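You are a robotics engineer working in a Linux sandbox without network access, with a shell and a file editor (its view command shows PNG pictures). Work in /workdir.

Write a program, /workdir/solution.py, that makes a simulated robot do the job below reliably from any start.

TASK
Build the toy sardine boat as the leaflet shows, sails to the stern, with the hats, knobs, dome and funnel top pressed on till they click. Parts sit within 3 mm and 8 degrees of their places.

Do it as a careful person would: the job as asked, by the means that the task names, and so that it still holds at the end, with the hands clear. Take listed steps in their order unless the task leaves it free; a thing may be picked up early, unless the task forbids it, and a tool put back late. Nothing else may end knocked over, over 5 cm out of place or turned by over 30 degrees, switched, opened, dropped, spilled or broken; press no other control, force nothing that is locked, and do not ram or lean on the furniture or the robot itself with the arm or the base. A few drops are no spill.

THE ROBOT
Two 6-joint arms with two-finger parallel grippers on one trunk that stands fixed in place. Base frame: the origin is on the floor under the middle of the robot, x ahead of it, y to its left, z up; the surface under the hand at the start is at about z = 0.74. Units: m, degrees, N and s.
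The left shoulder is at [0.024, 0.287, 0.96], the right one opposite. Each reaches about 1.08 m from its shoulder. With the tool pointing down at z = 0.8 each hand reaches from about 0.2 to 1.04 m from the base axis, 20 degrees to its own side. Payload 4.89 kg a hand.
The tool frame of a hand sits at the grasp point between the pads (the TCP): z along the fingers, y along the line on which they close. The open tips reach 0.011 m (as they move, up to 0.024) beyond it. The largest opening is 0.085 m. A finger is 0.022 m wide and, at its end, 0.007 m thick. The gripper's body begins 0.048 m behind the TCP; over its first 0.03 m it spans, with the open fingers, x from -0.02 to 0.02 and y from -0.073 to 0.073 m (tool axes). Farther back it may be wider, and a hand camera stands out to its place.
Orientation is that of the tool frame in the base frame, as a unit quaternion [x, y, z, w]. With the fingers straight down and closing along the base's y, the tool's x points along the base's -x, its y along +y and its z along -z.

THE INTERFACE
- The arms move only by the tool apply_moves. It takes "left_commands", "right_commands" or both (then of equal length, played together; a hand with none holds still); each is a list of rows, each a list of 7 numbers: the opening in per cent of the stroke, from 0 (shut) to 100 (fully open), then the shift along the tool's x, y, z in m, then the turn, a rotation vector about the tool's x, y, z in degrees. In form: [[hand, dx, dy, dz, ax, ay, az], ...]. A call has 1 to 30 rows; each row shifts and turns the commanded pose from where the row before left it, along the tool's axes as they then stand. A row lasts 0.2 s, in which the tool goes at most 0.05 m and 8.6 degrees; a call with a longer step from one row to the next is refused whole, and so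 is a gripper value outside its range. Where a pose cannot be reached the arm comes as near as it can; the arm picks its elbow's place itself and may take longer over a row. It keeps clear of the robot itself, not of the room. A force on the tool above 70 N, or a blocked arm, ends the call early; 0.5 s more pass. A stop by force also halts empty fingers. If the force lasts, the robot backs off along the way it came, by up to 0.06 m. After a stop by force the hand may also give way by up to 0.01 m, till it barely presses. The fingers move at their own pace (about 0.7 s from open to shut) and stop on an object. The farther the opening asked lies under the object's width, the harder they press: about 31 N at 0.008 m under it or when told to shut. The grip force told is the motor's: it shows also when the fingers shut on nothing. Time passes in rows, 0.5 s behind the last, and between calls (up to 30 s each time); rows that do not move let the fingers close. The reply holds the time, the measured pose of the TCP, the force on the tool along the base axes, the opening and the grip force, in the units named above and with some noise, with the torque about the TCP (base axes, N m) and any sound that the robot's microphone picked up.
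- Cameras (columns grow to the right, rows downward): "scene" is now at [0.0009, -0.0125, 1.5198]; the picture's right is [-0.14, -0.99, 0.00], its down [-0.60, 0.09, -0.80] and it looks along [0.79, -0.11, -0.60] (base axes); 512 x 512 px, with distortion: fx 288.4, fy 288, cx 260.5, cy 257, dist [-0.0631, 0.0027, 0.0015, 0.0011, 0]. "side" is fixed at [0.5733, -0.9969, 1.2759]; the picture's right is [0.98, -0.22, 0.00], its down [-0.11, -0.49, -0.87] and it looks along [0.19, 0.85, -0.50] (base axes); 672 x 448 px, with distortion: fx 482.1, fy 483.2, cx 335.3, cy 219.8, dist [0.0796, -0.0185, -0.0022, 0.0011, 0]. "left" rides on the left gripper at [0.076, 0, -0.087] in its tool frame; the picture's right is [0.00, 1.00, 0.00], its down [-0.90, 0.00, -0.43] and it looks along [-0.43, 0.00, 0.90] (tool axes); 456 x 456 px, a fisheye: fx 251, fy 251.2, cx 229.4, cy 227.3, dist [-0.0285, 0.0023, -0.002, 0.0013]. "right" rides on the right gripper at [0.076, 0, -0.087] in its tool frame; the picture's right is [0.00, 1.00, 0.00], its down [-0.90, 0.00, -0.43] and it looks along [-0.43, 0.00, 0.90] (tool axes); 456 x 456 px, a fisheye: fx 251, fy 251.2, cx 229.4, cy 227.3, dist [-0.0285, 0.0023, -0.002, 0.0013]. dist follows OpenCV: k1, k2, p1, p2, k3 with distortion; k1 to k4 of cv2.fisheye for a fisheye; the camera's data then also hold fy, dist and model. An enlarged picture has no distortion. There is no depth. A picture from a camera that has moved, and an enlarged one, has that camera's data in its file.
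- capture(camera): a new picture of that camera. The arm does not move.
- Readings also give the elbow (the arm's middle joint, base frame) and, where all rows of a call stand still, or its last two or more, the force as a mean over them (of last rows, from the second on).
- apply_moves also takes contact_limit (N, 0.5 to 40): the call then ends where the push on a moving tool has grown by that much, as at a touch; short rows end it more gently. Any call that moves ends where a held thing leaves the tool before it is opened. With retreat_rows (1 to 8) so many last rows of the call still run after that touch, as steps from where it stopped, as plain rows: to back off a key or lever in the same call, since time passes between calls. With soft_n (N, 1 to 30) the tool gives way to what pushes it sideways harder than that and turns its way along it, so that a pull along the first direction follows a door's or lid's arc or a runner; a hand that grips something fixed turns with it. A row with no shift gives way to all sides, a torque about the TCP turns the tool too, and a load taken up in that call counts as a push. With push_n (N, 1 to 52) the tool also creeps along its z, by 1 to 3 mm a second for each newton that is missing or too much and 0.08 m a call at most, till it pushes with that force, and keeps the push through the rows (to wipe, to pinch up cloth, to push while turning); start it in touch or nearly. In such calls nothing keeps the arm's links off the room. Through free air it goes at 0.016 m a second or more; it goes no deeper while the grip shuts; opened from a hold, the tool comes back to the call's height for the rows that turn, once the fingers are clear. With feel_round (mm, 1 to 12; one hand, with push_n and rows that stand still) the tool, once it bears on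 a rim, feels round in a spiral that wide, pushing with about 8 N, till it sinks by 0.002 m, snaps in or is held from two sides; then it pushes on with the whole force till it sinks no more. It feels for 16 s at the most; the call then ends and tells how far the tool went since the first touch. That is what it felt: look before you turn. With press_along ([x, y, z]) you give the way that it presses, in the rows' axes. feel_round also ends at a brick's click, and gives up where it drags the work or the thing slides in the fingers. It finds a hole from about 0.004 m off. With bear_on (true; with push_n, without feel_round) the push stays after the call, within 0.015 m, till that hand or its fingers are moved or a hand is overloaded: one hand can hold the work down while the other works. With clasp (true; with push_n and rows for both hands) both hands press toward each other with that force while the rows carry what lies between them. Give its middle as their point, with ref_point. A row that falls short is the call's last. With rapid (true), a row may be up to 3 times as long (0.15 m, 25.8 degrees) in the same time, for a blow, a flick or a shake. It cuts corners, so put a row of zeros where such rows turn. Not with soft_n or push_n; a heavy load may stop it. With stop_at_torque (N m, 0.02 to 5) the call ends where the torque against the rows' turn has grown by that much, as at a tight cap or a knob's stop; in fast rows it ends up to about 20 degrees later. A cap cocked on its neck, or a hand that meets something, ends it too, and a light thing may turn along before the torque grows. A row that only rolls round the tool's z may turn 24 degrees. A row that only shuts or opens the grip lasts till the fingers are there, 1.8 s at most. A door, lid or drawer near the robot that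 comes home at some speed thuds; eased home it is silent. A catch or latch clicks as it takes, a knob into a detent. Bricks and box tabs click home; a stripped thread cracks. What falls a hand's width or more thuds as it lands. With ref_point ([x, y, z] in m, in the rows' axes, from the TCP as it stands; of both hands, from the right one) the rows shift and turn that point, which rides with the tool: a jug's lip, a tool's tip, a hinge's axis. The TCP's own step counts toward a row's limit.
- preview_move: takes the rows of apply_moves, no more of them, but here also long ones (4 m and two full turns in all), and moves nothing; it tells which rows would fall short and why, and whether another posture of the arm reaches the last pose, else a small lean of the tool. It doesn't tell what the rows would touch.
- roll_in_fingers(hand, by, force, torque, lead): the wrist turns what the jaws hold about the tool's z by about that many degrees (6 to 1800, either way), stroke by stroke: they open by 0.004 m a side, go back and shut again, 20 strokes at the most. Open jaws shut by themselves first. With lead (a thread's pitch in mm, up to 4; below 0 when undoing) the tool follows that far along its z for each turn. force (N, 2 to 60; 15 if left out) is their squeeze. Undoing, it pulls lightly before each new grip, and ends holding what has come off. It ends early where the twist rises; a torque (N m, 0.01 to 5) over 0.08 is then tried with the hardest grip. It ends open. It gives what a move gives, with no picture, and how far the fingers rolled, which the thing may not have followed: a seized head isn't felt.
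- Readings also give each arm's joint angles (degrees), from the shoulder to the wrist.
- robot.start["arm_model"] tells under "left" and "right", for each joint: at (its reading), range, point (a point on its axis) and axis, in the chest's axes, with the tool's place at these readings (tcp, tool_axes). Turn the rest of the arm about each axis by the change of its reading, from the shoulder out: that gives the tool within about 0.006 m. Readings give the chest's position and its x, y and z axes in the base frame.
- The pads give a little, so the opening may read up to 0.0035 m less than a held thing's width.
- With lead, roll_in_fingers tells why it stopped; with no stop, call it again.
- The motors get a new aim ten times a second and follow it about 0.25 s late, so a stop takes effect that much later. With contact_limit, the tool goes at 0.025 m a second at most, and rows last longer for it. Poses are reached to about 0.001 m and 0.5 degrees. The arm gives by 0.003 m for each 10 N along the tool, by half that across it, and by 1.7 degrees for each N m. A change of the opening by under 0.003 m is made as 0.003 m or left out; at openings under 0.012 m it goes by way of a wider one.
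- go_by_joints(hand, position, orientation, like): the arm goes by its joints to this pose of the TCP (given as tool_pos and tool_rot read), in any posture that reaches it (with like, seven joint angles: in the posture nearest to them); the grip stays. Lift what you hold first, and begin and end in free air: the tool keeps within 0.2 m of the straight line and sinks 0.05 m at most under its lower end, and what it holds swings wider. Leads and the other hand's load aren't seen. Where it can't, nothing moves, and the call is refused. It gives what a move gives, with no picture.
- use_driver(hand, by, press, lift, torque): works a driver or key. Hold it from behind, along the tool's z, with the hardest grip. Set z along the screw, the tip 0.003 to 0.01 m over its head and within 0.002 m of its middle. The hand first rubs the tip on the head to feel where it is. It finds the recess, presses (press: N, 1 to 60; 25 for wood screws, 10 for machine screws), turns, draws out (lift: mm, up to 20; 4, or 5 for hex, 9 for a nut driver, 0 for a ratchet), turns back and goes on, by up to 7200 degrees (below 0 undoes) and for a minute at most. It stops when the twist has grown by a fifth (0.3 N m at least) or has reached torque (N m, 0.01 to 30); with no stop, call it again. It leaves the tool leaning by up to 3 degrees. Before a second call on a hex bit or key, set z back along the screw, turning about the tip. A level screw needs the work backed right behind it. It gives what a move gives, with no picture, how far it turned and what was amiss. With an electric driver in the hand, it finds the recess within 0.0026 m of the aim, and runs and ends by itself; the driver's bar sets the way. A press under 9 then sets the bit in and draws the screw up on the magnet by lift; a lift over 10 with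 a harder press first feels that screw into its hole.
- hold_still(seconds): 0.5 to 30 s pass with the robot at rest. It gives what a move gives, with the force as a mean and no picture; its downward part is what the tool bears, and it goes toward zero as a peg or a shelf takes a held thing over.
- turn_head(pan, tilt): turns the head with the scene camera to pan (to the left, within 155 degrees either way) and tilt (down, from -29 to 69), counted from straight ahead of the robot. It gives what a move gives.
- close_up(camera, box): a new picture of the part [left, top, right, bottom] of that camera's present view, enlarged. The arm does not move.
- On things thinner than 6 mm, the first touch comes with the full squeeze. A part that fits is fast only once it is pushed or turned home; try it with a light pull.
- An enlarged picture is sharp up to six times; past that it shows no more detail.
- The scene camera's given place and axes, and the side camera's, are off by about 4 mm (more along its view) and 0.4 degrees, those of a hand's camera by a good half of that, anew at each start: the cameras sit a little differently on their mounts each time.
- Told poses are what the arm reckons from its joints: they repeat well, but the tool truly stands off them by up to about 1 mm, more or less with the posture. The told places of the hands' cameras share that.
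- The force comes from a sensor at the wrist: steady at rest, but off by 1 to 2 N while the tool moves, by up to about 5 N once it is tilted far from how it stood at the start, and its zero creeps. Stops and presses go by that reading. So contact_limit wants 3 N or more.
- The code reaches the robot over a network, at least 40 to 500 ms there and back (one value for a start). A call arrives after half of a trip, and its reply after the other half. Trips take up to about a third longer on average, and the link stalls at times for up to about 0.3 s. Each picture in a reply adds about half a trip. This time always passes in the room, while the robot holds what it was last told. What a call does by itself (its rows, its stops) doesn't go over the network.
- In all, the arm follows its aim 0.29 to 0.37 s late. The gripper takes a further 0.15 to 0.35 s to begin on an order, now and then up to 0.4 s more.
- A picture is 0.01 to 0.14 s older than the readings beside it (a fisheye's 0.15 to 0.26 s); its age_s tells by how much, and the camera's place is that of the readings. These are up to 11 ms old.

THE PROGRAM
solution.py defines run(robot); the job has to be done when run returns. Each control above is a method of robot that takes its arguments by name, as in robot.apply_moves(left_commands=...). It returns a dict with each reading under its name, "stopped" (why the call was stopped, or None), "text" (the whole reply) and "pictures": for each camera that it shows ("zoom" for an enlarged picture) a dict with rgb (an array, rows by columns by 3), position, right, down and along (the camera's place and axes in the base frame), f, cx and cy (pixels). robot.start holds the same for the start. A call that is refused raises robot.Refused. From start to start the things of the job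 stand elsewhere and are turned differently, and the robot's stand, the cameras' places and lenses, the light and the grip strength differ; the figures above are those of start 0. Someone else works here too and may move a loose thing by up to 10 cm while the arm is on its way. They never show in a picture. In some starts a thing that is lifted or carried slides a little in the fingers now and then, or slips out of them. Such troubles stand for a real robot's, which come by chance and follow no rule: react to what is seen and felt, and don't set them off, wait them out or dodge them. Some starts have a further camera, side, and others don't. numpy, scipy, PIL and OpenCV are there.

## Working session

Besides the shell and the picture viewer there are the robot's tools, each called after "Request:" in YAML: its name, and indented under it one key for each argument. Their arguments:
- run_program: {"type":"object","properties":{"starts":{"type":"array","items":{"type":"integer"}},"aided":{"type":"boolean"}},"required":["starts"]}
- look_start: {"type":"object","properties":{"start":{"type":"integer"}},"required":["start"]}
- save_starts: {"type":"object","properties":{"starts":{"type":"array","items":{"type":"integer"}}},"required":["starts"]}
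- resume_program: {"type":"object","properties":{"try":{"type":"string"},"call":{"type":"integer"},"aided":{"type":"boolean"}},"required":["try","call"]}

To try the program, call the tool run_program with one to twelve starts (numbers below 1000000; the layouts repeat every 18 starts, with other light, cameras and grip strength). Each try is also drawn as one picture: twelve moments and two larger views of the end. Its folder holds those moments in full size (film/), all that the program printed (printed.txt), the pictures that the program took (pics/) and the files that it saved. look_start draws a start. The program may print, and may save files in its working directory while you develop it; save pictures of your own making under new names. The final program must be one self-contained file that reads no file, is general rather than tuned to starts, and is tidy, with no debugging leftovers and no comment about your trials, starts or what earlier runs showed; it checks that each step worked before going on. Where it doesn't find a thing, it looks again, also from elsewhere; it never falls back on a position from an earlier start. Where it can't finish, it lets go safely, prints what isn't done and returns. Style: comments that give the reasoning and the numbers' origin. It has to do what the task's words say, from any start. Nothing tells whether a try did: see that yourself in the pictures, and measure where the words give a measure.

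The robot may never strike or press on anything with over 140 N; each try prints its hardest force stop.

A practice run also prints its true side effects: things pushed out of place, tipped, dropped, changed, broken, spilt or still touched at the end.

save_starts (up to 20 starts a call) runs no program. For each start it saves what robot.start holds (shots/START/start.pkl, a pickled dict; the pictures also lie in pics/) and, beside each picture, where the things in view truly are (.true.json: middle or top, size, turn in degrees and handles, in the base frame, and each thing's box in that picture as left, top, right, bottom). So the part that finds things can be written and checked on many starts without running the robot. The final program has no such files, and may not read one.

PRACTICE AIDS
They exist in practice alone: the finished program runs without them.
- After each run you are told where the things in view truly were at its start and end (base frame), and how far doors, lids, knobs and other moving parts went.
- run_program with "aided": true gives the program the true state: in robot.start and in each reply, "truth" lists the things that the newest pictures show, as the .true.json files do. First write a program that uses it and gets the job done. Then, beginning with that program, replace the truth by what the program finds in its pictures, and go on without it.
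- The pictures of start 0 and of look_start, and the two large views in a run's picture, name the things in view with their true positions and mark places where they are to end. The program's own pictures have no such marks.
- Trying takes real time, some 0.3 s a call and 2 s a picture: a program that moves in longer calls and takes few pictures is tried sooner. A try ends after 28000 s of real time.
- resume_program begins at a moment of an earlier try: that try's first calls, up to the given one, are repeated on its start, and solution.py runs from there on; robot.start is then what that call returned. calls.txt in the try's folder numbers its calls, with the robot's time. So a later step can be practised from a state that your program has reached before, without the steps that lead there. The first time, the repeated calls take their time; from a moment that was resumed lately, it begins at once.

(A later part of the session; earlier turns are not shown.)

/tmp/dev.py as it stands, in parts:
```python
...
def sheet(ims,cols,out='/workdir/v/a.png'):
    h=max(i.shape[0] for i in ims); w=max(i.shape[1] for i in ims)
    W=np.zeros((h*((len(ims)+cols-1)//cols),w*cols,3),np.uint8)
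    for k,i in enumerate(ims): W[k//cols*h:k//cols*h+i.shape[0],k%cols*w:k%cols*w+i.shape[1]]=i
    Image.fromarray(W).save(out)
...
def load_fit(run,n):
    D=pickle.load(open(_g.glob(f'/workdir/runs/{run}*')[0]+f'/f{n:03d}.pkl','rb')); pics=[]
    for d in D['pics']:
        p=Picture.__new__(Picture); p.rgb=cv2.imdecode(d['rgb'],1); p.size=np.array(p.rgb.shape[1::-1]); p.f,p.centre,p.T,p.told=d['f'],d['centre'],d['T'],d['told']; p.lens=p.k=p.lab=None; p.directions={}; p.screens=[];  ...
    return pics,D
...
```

Request:
run_program:
  starts: [245,246,247,248,249,250,251,252,253,254,255,256]

```text
start 245: the program ran to its end; ended at 949 s after 451 calls; force stops 0; side effects: none; picture: runs/038_start245/film.png
truly, at the start (base frame, m): boat hull middle [0.918, 0.137, 0.805], turned 78.0 degrees; boat cabin middle [0.752, 0.269, 0.752], turned -102.0 degrees; boat wheelhouse middle [0.98, 0.476, 0.751], turned 120.0 degrees; wheelhouse roof middle [0.716, 0.527, 0.744], turned 25.0 degrees; boat funnel middle [0.652, 0.283, 0.753], turned 13.0 degrees; red boat lamp middle [0.697, -0.034, 0.749], turned -96.0 degrees; green boat lamp middle [0.73, -0.126, 0.749], turned -3.0 degrees; boat lifebuoy middle [0.646, 0.346, 0.744], turned 170.0 degrees; sardine block middle [0.635, 0.188, 0.749], turned -162.0 degrees; sardine block middle [0.896, -0.112, 0.749], turned -177.0 degrees; toy skipper middle [0.79, -0.386, 0.764], turned -76.0 degrees; toy deckhand middle [0.985, -0.135, 0.764], turned 162.0 degrees; main sail middle [0.829, -0.243, 0.844], turned 175.0 degrees; mizzen sail middle [0.871, 0.45, 0.82], turned 166.0 degrees; funnel top middle [0.742, 0.131, 0.746], turned 129.0 degrees; radar dome middle [0.695, 0.424, 0.751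], turned 34.0 degrees
truly, at the end (base frame, m): boat hull middle [0.917, 0.137, 0.805], turned 78.0 degrees; boat cabin middle [0.905, 0.078, 0.794], turned -101.0 degrees; boat wheelhouse middle [0.905, 0.078, 0.817], turned 78.0 degrees; wheelhouse roof middle [0.905, 0.078, 0.832], turned 78.0 degrees; boat funnel middle [0.901, 0.06, 0.849], turned -26.0 degrees; red boat lamp middle [0.899, 0.239, 0.791], turned -69.0 degrees; green boat lamp middle [0.974, 0.223, 0.791], turned 28.0 degrees; boat lifebuoy middle [0.948, 0.283, 0.786], turned 114.0 degrees; sardine block middle [0.92, 0.148, 0.791], turned -102.0 degrees; sardine block middle [0.927, 0.184, 0.791], turned -102.0 degrees; toy skipper middle [0.923, -0.002, 0.806], turned -15.0 degrees; toy deckhand middle [0.858, 0.012, 0.806], turned 170.0 degrees; main sail middle [0.929, 0.185, 0.874], turned 78.0 degrees; mizzen sail middle [0.876, -0.062, 0.85], turned 78.0 degrees; funnel top middle [0.901, 0.059, 0.868], turned -111.0 degrees; radar dome middle [0.909, 0.097, 0.847], turned -64.0 degrees
Setback: the main sail, as it is held, cannot be brought to its place.
Setback: the main sail has slipped.
The boat is built.

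start 246: the program ran to its end; ended at 1055 s after 396 calls; force stops 0; side effects: none; picture: runs/038_start246/film.png
truly, at the start (base frame, m): boat hull middle [0.979, -0.015, 0.805], turned -93.0 degrees; boat cabin middle [0.731, 0.373, 0.752], turned -84.0 degrees; boat wheelhouse middle [0.856, 0.453, 0.751], turned 141.0 degrees; wheelhouse roof middle [1.009, 0.4, 0.744], turned -58.0 degrees; boat funnel middle [0.698, 0.205, 0.753], turned 45.0 degrees; red boat lamp middle [0.853, -0.245, 0.749], turned -179.0 degrees; green boat lamp middle [0.855, 0.043, 0.749], turned -134.0 degrees; boat lifebuoy middle [0.735, -0.232, 0.744], turned -123.0 degrees; sardine block middle [0.834, -0.058, 0.749], turned -69.0 degrees; sardine block middle [0.734, -0.321, 0.749], turned -6.0 degrees; toy skipper middle [0.798, -0.116, 0.764], turned 88.0 degrees; toy deckhand middle [0.896, -0.286, 0.764], turned 37.0 degrees; main sail middle [0.95, -0.358, 0.844], turned -172.0 degrees; mizzen sail middle [0.959, 0.274, 0.82], turned -178.0 degrees; funnel top middle [0.86, 0.161, 0.746], turned -150.0 degrees; radar dome middle [0.782, 0.295, 0.751], turned 79.0 degrees
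truly, at the end (base frame, m): boat hull middle [0.979, -0.015, 0.805], turned -93.0 degrees; boat cabin middle [0.982, 0.045, 0.794], turned -93.0 degrees; boat wheelhouse middle [0.982, 0.046, 0.817], turned 87.0 degrees; wheelhouse roof middle [0.982, 0.046, 0.832], turned -93.0 degrees; boat funnel middle [0.983, 0.064, 0.849], turned 28.0 degrees; red boat lamp middle [1.011, -0.113, 0.791], turned -169.0 degrees; green boat lamp middle [0.936, -0.109, 0.791], turned -150.0 degrees; boat lifebuoy middle [0.971, -0.165, 0.786], turned -78.0 degrees; sardine block middle [0.978, -0.026, 0.791], turned 87.0 degrees; sardine block middle [0.976, -0.064, 0.791], turned 87.0 degrees; toy skipper middle [0.953, 0.121, 0.806], turned 73.0 degrees; toy deckhand middle [1.02, 0.117, 0.806], turned 84.0 degrees; main sail middle [0.977, -0.064, 0.874], turned -93.0 degrees; mizzen sail middle [0.99, 0.188, 0.85], turned -93.0 degrees; funnel top middle [0.983, 0.064, 0.868], turned -156.0 degrees; radar dome middle [0.981, 0.026, 0.847], turned 97.0 degrees
Setback: the funnel is not where it was seen.
The boat is built.

start 247: the program ran to its end; ended at 1202 s after 461 calls; force stops 0; side effects: none; picture: runs/038_start247/film.png
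truly, at the start (base frame, m): boat hull middle [0.875, 0.076, 0.805], turned -88.0 degrees; boat cabin middle [0.725, 0.441, 0.752], turned -178.0 degrees; boat wheelhouse middle [0.899, 0.478, 0.751], turned -88.0 degrees; wheelhouse roof middle [0.798, 0.6, 0.744], turned -53.0 degrees; boat funnel middle [0.777, 0.118, 0.753], turned 97.0 degrees; red boat lamp middle [0.719, 0.118, 0.749], turned 158.0 degrees; green boat lamp middle [0.712, 0.043, 0.749], turned -1.0 degrees; boat lifebuoy middle [0.653, 0.225, 0.744], turned 128.0 degrees; sardine block middle [0.721, -0.113, 0.749], turned 92.0 degrees; sardine block middle [0.759, -0.183, 0.749], turned -74.0 degrees; toy skipper middle [0.758, 0.188, 0.764], turned -77.0 degrees; toy deckhand middle [0.959, -0.373, 0.764], turned 122.0 degrees; main sail middle [0.936, -0.298, 0.844], turned 153.0 degrees; mizzen sail middle [0.864, 0.396, 0.82], turned -174.0 degrees; funnel top middle [0.953, 0.354, 0.746], turned -17.0 degrees; radar dome middle [0.838, 0.314, 0.751], turned -117.0 degrees
truly, at the end (base frame, m): boat hull middle [0.875, 0.076, 0.805], turned -88.0 degrees; boat cabin middle [0.872, 0.137, 0.794], turned 92.0 degrees; boat wheelhouse middle [0.872, 0.137, 0.817], turned -88.0 degrees; wheelhouse roof middle [0.873, 0.137, 0.832], turned -88.0 degrees; boat funnel middle [0.872, 0.155, 0.849], turned 101.0 degrees; red boat lamp middle [0.916, -0.018, 0.791], turned 152.0 degrees; green boat lamp middle [0.84, -0.021, 0.791], turned -7.0 degrees; boat lifebuoy middle [0.88, -0.074, 0.786], turned 129.0 degrees; sardine block middle [0.877, 0.027, 0.791], turned 92.0 degrees; sardine block middle [0.875, 0.065, 0.791], turned 92.0 degrees; toy skipper middle [0.837, 0.209, 0.806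], turned -161.0 degrees; toy deckhand middle [0.904, 0.212, 0.806], turned 96.0 degrees; main sail middle [0.877, 0.027, 0.874], turned -88.0 degrees; mizzen sail middle [0.868, 0.279, 0.85], turned -88.0 degrees; funnel top middle [0.872, 0.155, 0.868], turned -47.0 degrees; radar dome middle [0.873, 0.117, 0.847], turned 92.0 degrees
Setback: the roof has slipped.
Setback: the red hat has slipped.
The boat is built.

start 248: the program ran to its end; ended at 903 s after 363 calls; force stops 0; side effects: none; picture: runs/038_start248/film.png
truly, at the start (base frame, m): boat hull middle [0.875, -0.05, 0.805], turned -84.0 degrees; boat cabin middle [0.689, 0.397, 0.752], turned -1.0 degrees; boat wheelhouse middle [0.733, 0.274, 0.751], turned -91.0 degrees; wheelhouse roof middle [0.784, 0.419, 0.744], turned -78.0 degrees; boat funnel middle [0.964, 0.435, 0.753], turned 70.0 degrees; red boat lamp middle [0.811, 0.25, 0.749], turned -135.0 degrees; green boat lamp middle [0.938, -0.302, 0.749], turned -136.0 degrees; boat lifebuoy middle [0.729, 0.081, 0.744], turned -136.0 degrees; sardine block middle [0.737, -0.274, 0.749], turned 1.0 degrees; sardine block middle [0.706, -0.469, 0.749], turned 130.0 degrees; toy skipper middle [0.726, -0.357, 0.764], turned -73.0 degrees; toy deckhand middle [0.779, -0.485, 0.764], turned 40.0 degrees; main sail middle [0.864, -0.355, 0.844], turned -168.0 degrees; mizzen sail middle [0.909, 0.252, 0.82], turned -146.0 degrees; funnel top middle [0.908, 0.348, 0.746], turned 37.0 degrees; radar dome middle [0.765, 0.013, 0.751], turned -157.0 degrees
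truly, at the end (base frame, m): boat hull middle [0.875, -0.049, 0.805], turned -84.0 degrees; boat cabin middle [0.869, 0.011, 0.794], turned 96.0 degrees; boat wheelhouse middle [0.869, 0.011, 0.817], turned -84.0 degrees; wheelhouse roof middle [0.869, 0.011, 0.832], turned -84.0 degrees; boat funnel middle [0.867, 0.03, 0.849], turned 22.0 degrees; red boat lamp middle [0.922, -0.141, 0.791], turned -171.0 degrees; green boat lamp middle [0.847, -0.149, 0.791], turned -139.0 degrees; boat lifebuoy middle [0.89, -0.198, 0.786], turned 153.0 degrees; sardine block middle [0.88, -0.098, 0.791], turned 95.0 degrees; sardine block middle [0.876, -0.061, 0.791], turned -84.0 degrees; toy skipper middle [0.829, 0.08, 0.806], turned -97.0 degrees; toy deckhand middle [0.895, 0.088, 0.806], turned 35.0 degrees; main sail middle [0.881, -0.098, 0.874], turned -84.0 degrees; mizzen sail middle [0.854, 0.152, 0.85], turned -84.0 degrees; funnel top middle [0.867, 0.029, 0.868], turned 54.0 degrees; radar dome middle [0.871, -0.008, 0.847], turned -114.0 degrees
The boat is built.

start 249: the program ran to its end; ended at 822 s after 360 calls; force stops 0; side effects: none; picture: runs/038_start249/film.png
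truly, at the start (base frame, m): boat hull middle [0.896, 0.026, 0.805], turned -81.0 degrees; boat cabin middle [0.736, 0.486, 0.752], turned -5.0 degrees; boat wheelhouse middle [0.97, 0.563, 0.751], turned 51.0 degrees; wheelhouse roof middle [0.939, 0.42, 0.744], turned 73.0 degrees; boat funnel middle [0.821, 0.266, 0.753], turned -168.0 degrees; red boat lamp middle [0.686, 0.303, 0.749], turned 55.0 degrees; green boat lamp middle [0.639, -0.052, 0.749], turned -13.0 degrees; boat lifebuoy middle [0.76, -0.075, 0.744], turned 49.0 degrees; sardine block middle [0.696, 0.07, 0.749], turned -174.0 degrees; sardine block middle [0.731, 0.209, 0.749], turned -144.0 degrees; toy skipper middle [0.676, -0.085, 0.764], turned 7.0 degrees; toy deckhand middle [0.752, -0.328, 0.764], turned 93.0 degrees; main sail middle [0.9, -0.241, 0.844], turned 178.0 degrees; mizzen sail middle [0.819, 0.366, 0.82], turned 164.0 degrees; funnel top middle [0.88, 0.587, 0.746], turned 50.0 degrees; radar dome middle [0.766, 0.014, 0.751], turned -24.0 degrees
truly, at the end (base frame, m): boat hull middle [0.896, 0.026, 0.805], turned -81.0 degrees; boat cabin middle [0.886, 0.086, 0.794], turned -81.0 degrees; boat wheelhouse middle [0.886, 0.086, 0.817], turned -81.0 degrees; wheelhouse roof middle [0.886, 0.086, 0.832], turned -81.0 degrees; boat funnel middle [0.884, 0.104, 0.849], turned 108.0 degrees; red boat lamp middle [0.948, -0.063, 0.791], turned 24.0 degrees; green boat lamp middle [0.873, -0.075, 0.791], turned 17.0 degrees; boat lifebuoy middle [0.919, -0.122, 0.786], turned -68.0 degrees; sardine block middle [0.898, 0.016, 0.791], turned -81.0 degrees; sardine block middle [0.904, -0.022, 0.791], turned -81.0 degrees; toy skipper middle [0.843, 0.153, 0.806],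 turned -32.0 degrees; toy deckhand middle [0.907, 0.164, 0.806], turned 59.0 degrees; main sail middle [0.904, -0.023, 0.874], turned -81.0 degrees; mizzen sail middle [0.864, 0.226, 0.85], turned -81.0 degrees; funnel top middle [0.883, 0.104, 0.868], turned 1.0 degrees; radar dome middle [0.889, 0.066, 0.847], turned -52.0 degrees
The boat is built.

start 250: the program ran to its end; ended at 762 s after 354 calls; force stops 0; side effects: none; picture: runs/038_start250/film.png
truly, at the start (base frame, m): boat hull middle [0.883, 0.048, 0.805], turned -91.0 degrees; boat cabin middle [0.88, 0.579, 0.752], turned 164.0 degrees; boat wheelhouse middle [0.676, 0.228, 0.751], turned -120.0 degrees; wheelhouse roof middle [0.782, 0.462, 0.744], turned 12.0 degrees; boat funnel middle [0.891, 0.283, 0.753], turned -84.0 degrees; red boat lamp middle [0.684, 0.11, 0.749], turned 109.0 degrees; green boat lamp middle [0.719, -0.113, 0.749], turned 18.0 degrees; boat lifebuoy middle [0.768, -0.298, 0.744], turned -3.0 degrees; sardine block middle [0.757, 0.013, 0.749], turned 122.0 degrees; sardine block middle [0.716, -0.187, 0.749], turned 31.0 degrees; toy skipper middle [0.663, -0.298, 0.764], turned -133.0 degrees; toy deckhand middle [0.757, -0.362, 0.764], turned -109.0 degrees; main sail middle [0.927, -0.323, 0.844], turned 179.0 degrees; mizzen sail middle [0.937, 0.381, 0.82], turned -145.0 degrees; funnel top middle [0.704, 0.508, 0.746], turned 179.0 degrees; radar dome middle [0.742, 0.083, 0.751], turned -63.0 degrees
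truly, at the end (base frame, m): boat hull middle [0.883, 0.048, 0.805], turned -91.0 degrees; boat cabin middle [0.884, 0.108, 0.794], turned 89.0 degrees; boat wheelhouse middle [0.884, 0.108, 0.817], turned 89.0 degrees; wheelhouse roof middle [0.884, 0.109, 0.832], turned -91.0 degrees; boat funnel middle [0.885, 0.127, 0.849], turned -13.0 degrees; red boat lamp middle [0.92, -0.049, 0.791], turned 83.0 degrees; green boat lamp middle [0.844, -0.047, 0.791], turned 16.0 degrees; boat lifebuoy middle [0.881, -0.102, 0.786], turned 11.0 degrees; sardine block middle [0.884, 0.037, 0.791], turned -91.0 degrees; sardine block middle [0.883, -0.001, 0.791], turned 89.0 degrees; toy skipper middle [0.852, 0.182, 0.806], turned -138.0 degrees; toy deckhand middle [0.918, 0.181, 0.806], turned -142.0 degrees; main sail middle [0.883, -0.001, 0.874], turned -91.0 degrees; mizzen sail middle [0.886, 0.251, 0.85], turned -91.0 degrees; funnel top middle [0.884, 0.127, 0.868], turned 149.0 degrees; radar dome middle [0.884, 0.089, 0.847], turned -93.0 degrees
The boat is built.

start 251: the program ran to its end; ended at 1103 s after 438 calls; force stops 0; side effects: none; picture: runs/038_start251/film.png
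truly, at the start (base frame, m): boat hull middle [0.852, 0.052, 0.805], turned 83.0 degrees; boat cabin middle [0.663, 0.209, 0.752], turned 35.0 degrees; boat wheelhouse middle [0.988, 0.094, 0.751], turned -101.0 degrees; wheelhouse roof middle [0.819, 0.585, 0.744], turned 16.0 degrees; boat funnel middle [1.023, 0.386, 0.753], turned -121.0 degrees; red boat lamp middle [0.764, 0.33, 0.749], turned 12.0 degrees; green boat lamp middle [0.736, 0.191, 0.749], turned 16.0 degrees; boat lifebuoy middle [0.655, 0.093, 0.744], turned -77.0 degrees; sardine block middle [0.984, -0.024, 0.749], turned 58.0 degrees; sardine block middle [0.682, -0.267, 0.749], turned -134.0 degrees; toy skipper middle [0.732, -0.177, 0.764], turned -127.0 degrees; toy deckhand middle [0.756, -0.318, 0.764], turned -1.0 degrees; main sail middle [0.93, -0.291, 0.844], turned -151.0 degrees; mizzen sail middle [0.899, 0.309, 0.82], turned 162.0 degrees; funnel top middle [0.73, -0.005, 0.746], turned 179.0 degrees; radar dome middle [0.803, 0.409, 0.751], turned -50.0 degrees
truly, at the end (base frame, m): boat hull middle [0.852, 0.052, 0.805], turned 83.0 degrees; boat cabin middle [0.845, -0.007, 0.794], turned -97.0 degrees; boat wheelhouse middle [0.844, -0.008, 0.817], turned -97.0 degrees; wheelhouse roof middle [0.845, -0.007, 0.832], turned -97.0 degrees; boat funnel middle [0.843, -0.026, 0.849], turned -146.0 degrees; red boat lamp middle [0.826, 0.151, 0.791], turned 6.0 degrees; green boat lamp middle [0.901, 0.142, 0.791], turned 25.0 degrees; boat lifebuoy middle [0.871, 0.201, 0.786], turned -22.0 degrees; sardine block middle [0.858, 0.1, 0.791], turned 83.0 degrees; sardine block middle [0.854, 0.063, 0.791], turned 83.0 degrees; toy skipper middle [0.869, -0.086, 0.806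], turned -34.0 degrees; toy deckhand middle [0.803, -0.077, 0.806], turned 36.0 degrees; main sail middle [0.858, 0.101, 0.874], turned 83.0 degrees; mizzen sail middle [0.829, -0.15, 0.85], turned 83.0 degrees; funnel top middle [0.843, -0.027, 0.868], turned -170.0 degrees; radar dome middle [0.847, 0.011, 0.847], turned -117.0 degrees
Setback: the red lamp is not where it was seen.
The boat is built.

start 252: the program ran to its end; ended at 775 s after 342 calls; force stops 0; side effects: none; picture: runs/038_start252/film.png
truly, at the start (base frame, m): boat hull middle [0.863, -0.107, 0.805], turned 83.0 degrees; boat cabin middle [0.729, 0.347, 0.752], turned -113.0 degrees; boat wheelhouse middle [0.661, 0.097, 0.751], turned 71.0 degrees; wheelhouse roof middle [0.894, 0.432, 0.744], turned 19.0 degrees; boat funnel middle [0.998, 0.006, 0.753], turned 25.0 degrees; red boat lamp middle [0.711, -0.015, 0.749], turned -17.0 degrees; green boat lamp middle [0.69, -0.321, 0.749], turned 142.0 degrees; boat lifebuoy middle [0.68, -0.27, 0.744], turned -88.0 degrees; sardine block middle [0.738, -0.146, 0.749], turned -7.0 degrees; sardine block middle [0.717, -0.418, 0.749], turned 18.0 degrees; toy skipper middle [0.654, -0.565, 0.764], turned 73.0 degrees; toy deckhand middle [0.866, -0.541, 0.764], turned 128.0 degrees; main sail middle [0.866, -0.419, 0.844], turned 171.0 degrees; mizzen sail middle [0.896, 0.172, 0.82], turned 180.0 degrees; funnel top middle [0.744, 0.068, 0.746], turned 173.0 degrees; radar dome middle [0.706, -0.065, 0.751], turned -72.0 degrees
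truly, at the end (base frame, m): boat hull middle [0.862, -0.106, 0.805], turned 82.0 degrees; boat cabin middle [0.853, -0.165, 0.794], turned -97.0 degrees; boat wheelhouse middle [0.854, -0.166, 0.817], turned 82.0 degrees; wheelhouse roof middle [0.853, -0.165, 0.832], turned 82.0 degrees; boat funnel middle [0.851, -0.184, 0.849], turned 95.0 degrees; red boat lamp middle [0.837, -0.006, 0.791], turned -16.0 degrees; green boat lamp middle [0.912, -0.016, 0.791], turned 171.0 degrees; boat lifebuoy middle [0.882, 0.043, 0.786], turned -97.0 degrees; sardine block middle [0.869, -0.059, 0.791], turned 82.0 degrees; sardine block middle [0.864, -0.095, 0.791], turned 82.0 degrees; toy skipper middle [0.876, -0.243, 0.806], turned 20.0 degrees; toy deckhand middle [0.811, -0.234, 0.806], turned -179.0 degrees; main sail middle [0.869, -0.057, 0.874], turned 82.0 degrees; mizzen sail middle [0.834, -0.307, 0.85], turned 82.0 degrees; funnel top middle [0.851, -0.185, 0.868], turned 147.0 degrees; radar dome middle [0.856, -0.147, 0.847], turned -53.0 degrees
The boat is built.

start 253: the program ran to its end; ended at 1092 s after 404 calls; force stops 0; side effects: none; picture: runs/038_start253/film.png
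truly, at the start (base frame, m): boat hull middle [0.925, -0.091, 0.805], turned -83.0 degrees; boat cabin middle [0.708, 0.332, 0.752], turned 102.0 degrees; boat wheelhouse middle [0.921, 0.407, 0.751], turned -106.0 degrees; wheelhouse roof middle [0.722, 0.124, 0.744], turned 42.0 degrees; boat funnel middle [0.777, 0.364, 0.753], turned -176.0 degrees; red boat lamp middle [0.988, 0.199, 0.749], turned 94.0 degrees; green boat lamp middle [0.689, -0.168, 0.749], turned 4.0 degrees; boat lifebuoy middle [0.746, -0.251, 0.744], turned 68.0 degrees; sardine block middle [0.746, -0.022, 0.749], turned 101.0 degrees; sardine block middle [0.644, -0.263, 0.749], turned 85.0 degrees; toy skipper middle [0.855, -0.557, 0.764], turned 147.0 degrees; toy deckhand middle [0.675, -0.551, 0.764], turned 44.0 degrees; main sail middle [0.805, -0.368, 0.844], turned -161.0 degrees; mizzen sail middle [0.856, 0.271, 0.82], turned 172.0 degrees; funnel top middle [0.718, 0.416, 0.746], turned -116.0 degrees; radar dome middle [0.793, 0.199, 0.751], turned -70.0 degrees
truly, at the end (base frame, m): boat hull middle [0.925, -0.09, 0.805], turned -83.0 degrees; boat cabin middle [0.918, -0.031, 0.794], turned 97.0 degrees; boat wheelhouse middle [0.917, -0.031, 0.817], turned -83.0 degrees; wheelhouse roof middle [0.917, -0.03, 0.832], turned 97.0 degrees; boat funnel middle [0.915, -0.011, 0.849], turned 156.0 degrees; red boat lamp middle [0.975, -0.181, 0.791], turned 72.0 degrees; green boat lamp middle [0.899, -0.19, 0.791], turned 8.0 degrees; boat lifebuoy middle [0.944, -0.239, 0.786], turned 30.0 degrees; sardine block middle [0.931, -0.138, 0.791], turned -83.0 degrees; sardine block middle [0.926, -0.101, 0.791], turned -83.0 degrees; toy skipper middle [0.875, 0.038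, 0.806], turned 154.0 degrees; toy deckhand middle [0.941, 0.048, 0.806], turned -115.0 degrees; main sail middle [0.931, -0.139, 0.874], turned -83.0 degrees; mizzen sail middle [0.9, 0.111, 0.85], turned -83.0 degrees; funnel top middle [0.915, -0.012, 0.868], turned -153.0 degrees; radar dome middle [0.92, -0.05, 0.847], turned -48.0 degrees
Setback: the mizzen sail has slipped.
The boat is built.

start 254: the program ran to its end; ended at 1425 s after 423 calls; force stops 0; side effects: sb radar on the floor; picture: runs/038_start254/film.png
truly, at the start (base frame, m): boat hull middle [0.905, 0.232, 0.805], turned 92.0 degrees; boat cabin middle [0.674, 0.704, 0.752], turned 74.0 degrees; boat wheelhouse middle [0.983, 0.598, 0.751], turned -141.0 degrees; wheelhouse roof middle [0.788, 0.605, 0.744], turned 21.0 degrees; boat funnel middle [0.751, 0.201, 0.753], turned -106.0 degrees; red boat lamp middle [0.762, 0.51, 0.749], turned 144.0 degrees; green boat lamp middle [0.71, 0.035, 0.749], turned 115.0 degrees; boat lifebuoy middle [0.736, 0.415, 0.744], turned 64.0 degrees; sardine block middle [0.974, -0.088, 0.749], turned -83.0 degrees; sardine block middle [0.774, 0.283, 0.749], turned 12.0 degrees; toy skipper middle [0.673, -0.02, 0.764], turned -117.0 degrees; toy deckhand middle [1.005, -0.013, 0.764], turned 160.0 degrees; main sail middle [0.864, -0.107, 0.844], turned 175.0 degrees; mizzen sail middle [0.863, 0.493, 0.82], turned 176.0 degrees; funnel top middle [0.654, 0.491, 0.746], turned -120.0 degrees; radar dome middle [0.746, 0.153, 0.751], turned 20.0 degrees
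truly, at the end (base frame, m): boat hull middle [0.905, 0.235, 0.805], turned 92.0 degrees; boat cabin middle [0.907, 0.176, 0.794], turned -87.0 degrees; boat wheelhouse middle [0.907, 0.176, 0.817], turned 92.0 degrees; wheelhouse roof middle [0.908, 0.176, 0.832], turned -87.0 degrees; boat funnel middle [0.909, 0.156, 0.849], turned -85.0 degrees; red boat lamp middle [0.762, 0.51, 0.749], turned 144.0 degrees; green boat lamp middle [0.71, 0.035, 0.749], turned 115.0 degrees; boat lifebuoy middle [0.736, 0.415, 0.744], turned 64.0 degrees; sardine block middle [0.68, 0.26, 0.749], turned 0.0 degrees; sardine block middle [0.774, 0.283, 0.749], turned 12.0 degrees; toy skipper middle [0.673, -0.02, 0.764], turned -117.0 degrees; toy deckhand middle [1.005, -0.013, 0.764], turned 160.0 degrees; main sail middle [0.763, -0.098, 0.844], turned -6.0 degrees; mizzen sail middle [0.863, 0.493, 0.82], turned 176.0 degrees; funnel top middle [0.654, 0.491, 0.746], turned -120.0 degrees; radar dome middle [0.342, 1.088, 0.01], turned 13.0 degrees
Setback: the funnel is not where it was seen.
Setback: the radar dome is not seen in the fingers.
Setback: the radar dome is not where it was seen.
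Setback: the radar dome is not where it was seen.
Setback: the radar dome is not where it was seen.
Setback: the radar dome is not where it was seen.
Setback: the radar dome is not where it was seen.
Setback: the radar dome is not where it was seen.
Setback: the radar dome is not where it was seen.
Setback: the radar dome is not where it was seen.
Setback: the radar dome is not where it was seen.
Not done, these parts are not on the boat: radar dome, funnel top, aft sardine block, fore sardine block, lifebuoy, green lamp, red lamp, skipper, deckhand, white hat, red hat, mizzen sail, main sail, blue knob, gold knob

start 255: the program ran to its end; ended at 840 s after 347 calls; force stops 0; side effects: none; picture: runs/038_start255/film.png
truly, at the start (base frame, m): boat hull middle [0.888, 0.026, 0.805], turned -89.0 degrees; boat cabin middle [0.707, 0.129, 0.752], turned 107.0 degrees; boat wheelhouse middle [1.009, 0.389, 0.751], turned 171.0 degrees; wheelhouse roof middle [0.873, 0.449, 0.744], turned -142.0 degrees; boat funnel middle [0.757, 0.266, 0.753], turned 158.0 degrees; red boat lamp middle [0.675, -0.049, 0.749], turned -149.0 degrees; green boat lamp middle [0.741, -0.301, 0.749], turned -166.0 degrees; boat lifebuoy middle [0.724, -0.092, 0.744], turned -25.0 degrees; sardine block middle [0.989, -0.272, 0.749], turned -11.0 degrees; sardine block middle [0.686, -0.311, 0.749], turned 100.0 degrees; toy skipper middle [0.658, -0.189, 0.764], turned 71.0 degrees; toy deckhand middle [0.745, -0.368, 0.764], turned -28.0 degrees; main sail middle [0.875, -0.32, 0.844], turned 173.0 degrees; mizzen sail middle [0.823, 0.336, 0.82], turned 170.0 degrees; funnel top middle [0.91, 0.288, 0.746], turned -135.0 degrees; radar dome middle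 [0.74, 0.036, 0.751], turned -176.0 degrees
truly, at the end (base frame, m): boat hull middle [0.888, 0.026, 0.805], turned -89.0 degrees; boat cabin middle [0.888, 0.086, 0.794], turned 91.0 degrees; boat wheelhouse middle [0.888, 0.086, 0.817], turned 91.0 degrees; wheelhouse roof middle [0.888, 0.086, 0.832], turned 91.0 degrees; boat funnel middle [0.887, 0.105, 0.849], turned 160.0 degrees; red boat lamp middle [0.927, -0.069, 0.791], turned -162.0 degrees; green boat lamp middle [0.852, -0.071, 0.791], turned -108.0 degrees; boat lifebuoy middle [0.891, -0.124, 0.786], turned 5.0 degrees; sardine block middle [0.889, -0.023, 0.791], turned 91.0 degrees; sardine block middle [0.888, 0.014, 0.791], turned -89.0 degrees; toy skipper middle [0.853, 0.16, 0.806], turned 37.0 degrees; toy deckhand middle [0.92, 0.161, 0.806], turned -59.0 degrees; main sail middle [0.89, -0.024, 0.874], turned -89.0 degrees; mizzen sail middle [0.885, 0.229, 0.85], turned -89.0 degrees; funnel top middle [0.887, 0.105, 0.868], turned -71.0 degrees; radar dome middle [0.888, 0.067, 0.847], turned 122.0 degrees
The boat is built.

start 256: the program ran to its end; ended at 930 s after 406 calls; force stops 0; side effects: none; picture: runs/038_start256/film.png
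truly, at the start (base frame, m): boat hull middle [0.872, -0.046, 0.805], turned -92.0 degrees; boat cabin middle [0.672, 0.266, 0.752], turned -50.0 degrees; boat wheelhouse middle [0.69, 0.384, 0.751], turned 27.0 degrees; wheelhouse roof middle [0.81, 0.384, 0.744], turned 166.0 degrees; boat funnel middle [0.868, 0.525, 0.753], turned 102.0 degrees; red boat lamp middle [0.736, -0.125, 0.749], turned -18.0 degrees; green boat lamp middle [0.69, 0.01, 0.749], turned -22.0 degrees; boat lifebuoy middle [0.762, 0.006, 0.744], turned 1.0 degrees; sardine block middle [0.706, -0.193, 0.749], turned -111.0 degrees; sardine block middle [0.745, 0.089, 0.749], turned 63.0 degrees; toy skipper middle [0.93, -0.479, 0.764], turned 68.0 degrees; toy deckhand middle [0.803, -0.41, 0.764], turned -174.0 degrees; main sail middle [0.992, -0.382, 0.844], turned -157.0 degrees; mizzen sail middle [0.877, 0.275, 0.82], turned 167.0 degrees; funnel top middle [0.899, 0.204, 0.746], turned -67.0 degrees; radar dome middle [0.669, 0.156, 0.751], turned 16.0 degrees
truly, at the end (base frame, m): boat hull middle [0.872, -0.046, 0.805], turned -92.0 degrees; boat cabin middle [0.874, 0.015, 0.794], turned -92.0 degrees; boat wheelhouse middle [0.874, 0.015, 0.817], turned -92.0 degrees; wheelhouse roof middle [0.874, 0.015, 0.832], turned 88.0 degrees; boat funnel middle [0.875, 0.034, 0.849], turned 74.0 degrees; red boat lamp middle [0.907, -0.143, 0.791], turned -21.0 degrees; green boat lamp middle [0.832, -0.141, 0.791], turned -34.0 degrees; boat lifebuoy middle [0.869, -0.196, 0.786], turned 28.0 degrees; sardine block middle [0.87, -0.094, 0.791], turned -92.0 degrees; sardine block middle [0.872, -0.056, 0.791], turned 88.0 degrees; toy skipper middle [0.844, 0.089, 0.806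], turned 37.0 degrees; toy deckhand middle [0.91, 0.088, 0.806], turned -176.0 degrees; main sail middle [0.871, -0.095, 0.874], turned -92.0 degrees; mizzen sail middle [0.878, 0.157, 0.85], turned -92.0 degrees; funnel top middle [0.875, 0.033, 0.868], turned -165.0 degrees; radar dome middle [0.874, -0.005, 0.847], turned 57.0 degrees
Setback: the mizzen sail is not where it was seen.
The boat is built.
```

```bash
cd /workdir && awk '/^== radar dome/{n++} n>=1 && n<=2' runs/038_start254/log.txt | cut -c1-200 | head -90
```

```text
== radar dome call 151 t=710
 pick radar dome left [ 0. 20.  3.  0.  0.] tw 0 pitch 0 at [746.8 152.9 740. ] call 151
   locate radar dome s=1.00 d= [ 0.5  0.5  0.6 -0.  -0.   0.7] f041
     l n=8 [4]  z=767.8 short [ 0.5 -0.2 -0.1] F [ 0.1 -0.4  0.7] open 29.7
     l n=2   z=767.9 short [ 0.5 -0.2 -0. ] F [ 0.  -0.2  0.8] open 19.5
   load 0.50
 put on hull call 157
   refine radar dome s=0.20 d= [-0.  -0.5  0.1 -0.7 -0.7  0. ] f042
   refine radar dome s=0.31 d= [  9.4  -8.7   8.5 -17.5 -19.2   0.2] f043
   refine radar dome s=0.27 d= [  4.1  -3.5   1.2 -18.5 -20.2   0. ] f044
   refine radar dome s=0.29 d= [ 6.9 -5.1 -7.6 -6.4 -8.8  1.4] f045
SETBACK the radar dome is not seen in the fingers call 160
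 put on table call 161
   refine radar dome s=0.10 d= [ 0.4 -0.2  0.3 -0.  -0.1 -0. ] f046
   refine radar dome s=0.21 d= [ 12.   -3.   10.8  -6.9 -26.2   0.4] f047
   refine radar dome s=0.21 d= [  7.5  -2.1  -1.4  -6.4 -23.9  -0.1] f048
   refine radar dome s=0.19 d= [ 11.2  -3.1  -8.1  -6.7 -25.   -0.1] f049
     l n=11 [5]  z=766.8 short [-0.1  0.1  0.8] F [0.2 0.1 0.4] open 16.8
   locate boat s=0.81 d= [-0.9 -0.7  0.  -0.   0.   0.1] f050
   overview hull [904.7 235.  782. ] 92.42174799091921
found f051 radar dome:0.16 mizzen sail:0.45 main sail:0.45
     NEWKEY heard thud call 174
     ! ['heard=thud']
found f052 radar dome:0.27 mizzen sail:0.45 main sail:0.45
found f053 radar dome:0.27 mizzen sail:0.45 main sail:0.45
found f054 radar dome:0.27 mizzen sail:0.45 main sail:0.45
found f055 radar dome:0.30 mizzen sail:0.45 main sail:0.45
found f056 radar dome:0.30 mizzen sail:0.45 main sail:0.45
survey hull=905,235,92 leaflet=1080,107,3 cabin=907,175,92 wheelhouse=907,175,92 roof=907,175,92 funnel=908,156,92 radar dome=1082,-35,-101 funnel top=654,491,-2 aft sardine block=680,260,-180 fore sa
== radar dome call 187 t=882
   examine radar dome guess [1082.5  -45.9  750.1] is [1095.5  -50.4  779.2] axis [-63. -74.  25.] tilt 76 s= [40. 43. 35.] f057
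SETBACK the radar dome is not where it was seen call 194
   locate boat s=0.81 d= [-0.  -0.1  0.  -0.   0.   0. ] f058
   overview hull [904.7 234.9 782. ] 92.42473520859794
found f059 radar dome:0.17 mizzen sail:0.45 main sail:0.45
found f060 radar dome:0.31 mizzen sail:0.45 main sail:0.45
found f061 radar dome:0.31 mizzen sail:0.45 main sail:0.45
found f062 radar dome:0.31 mizzen sail:0.45 main sail:0.45
found f063 radar dome:0.31 mizzen sail:0.45 main sail:0.45
found f064 radar dome:0.31 mizzen sail:0.45 main sail:0.45
survey hull=905,235,92 leaflet=1079,107,3 cabin=907,175,92 wheelhouse=907,175,92 roof=907,175,92 funnel=908,156,92 radar dome=766,303,78 funnel top=654,491,-2 aft sardine block=680,260,-180 fore sardi
```

```bash
cd /workdir && python3 - <<'E'
from dev import *
ims=[]
for n in (42,46):
    pics,D=load_fit('038_start254',n); ims+= [p.rgb for p in pics[:2]]
sheet(ims,3)
E
sed -n 155,176p runs/038_start254/calls.txt | cut -c1-160
```

```text
155 372.7 s apply_moves
156 374.2 s apply_moves
157 375.9 s apply_moves
158 380.3 s apply_moves
159 380.4 s close_up
160 380.5 s close_up
161 382.6 s hold_still
162 387.4 s apply_moves
163 387.4 s close_up
164 390.6 s apply_moves
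165 392.3 s apply_moves
166 394.0 s apply_moves
167 399.1 s apply_moves
168 400.1 s turn_head
169 400.2 s capture
170 400.4 s close_up
171 400.5 s close_up
172 400.6 s close_up
173 400.7 s close_up
174 419.2 s apply_moves
175 419.3 s close_up
176 430.2 s apply_moves
```

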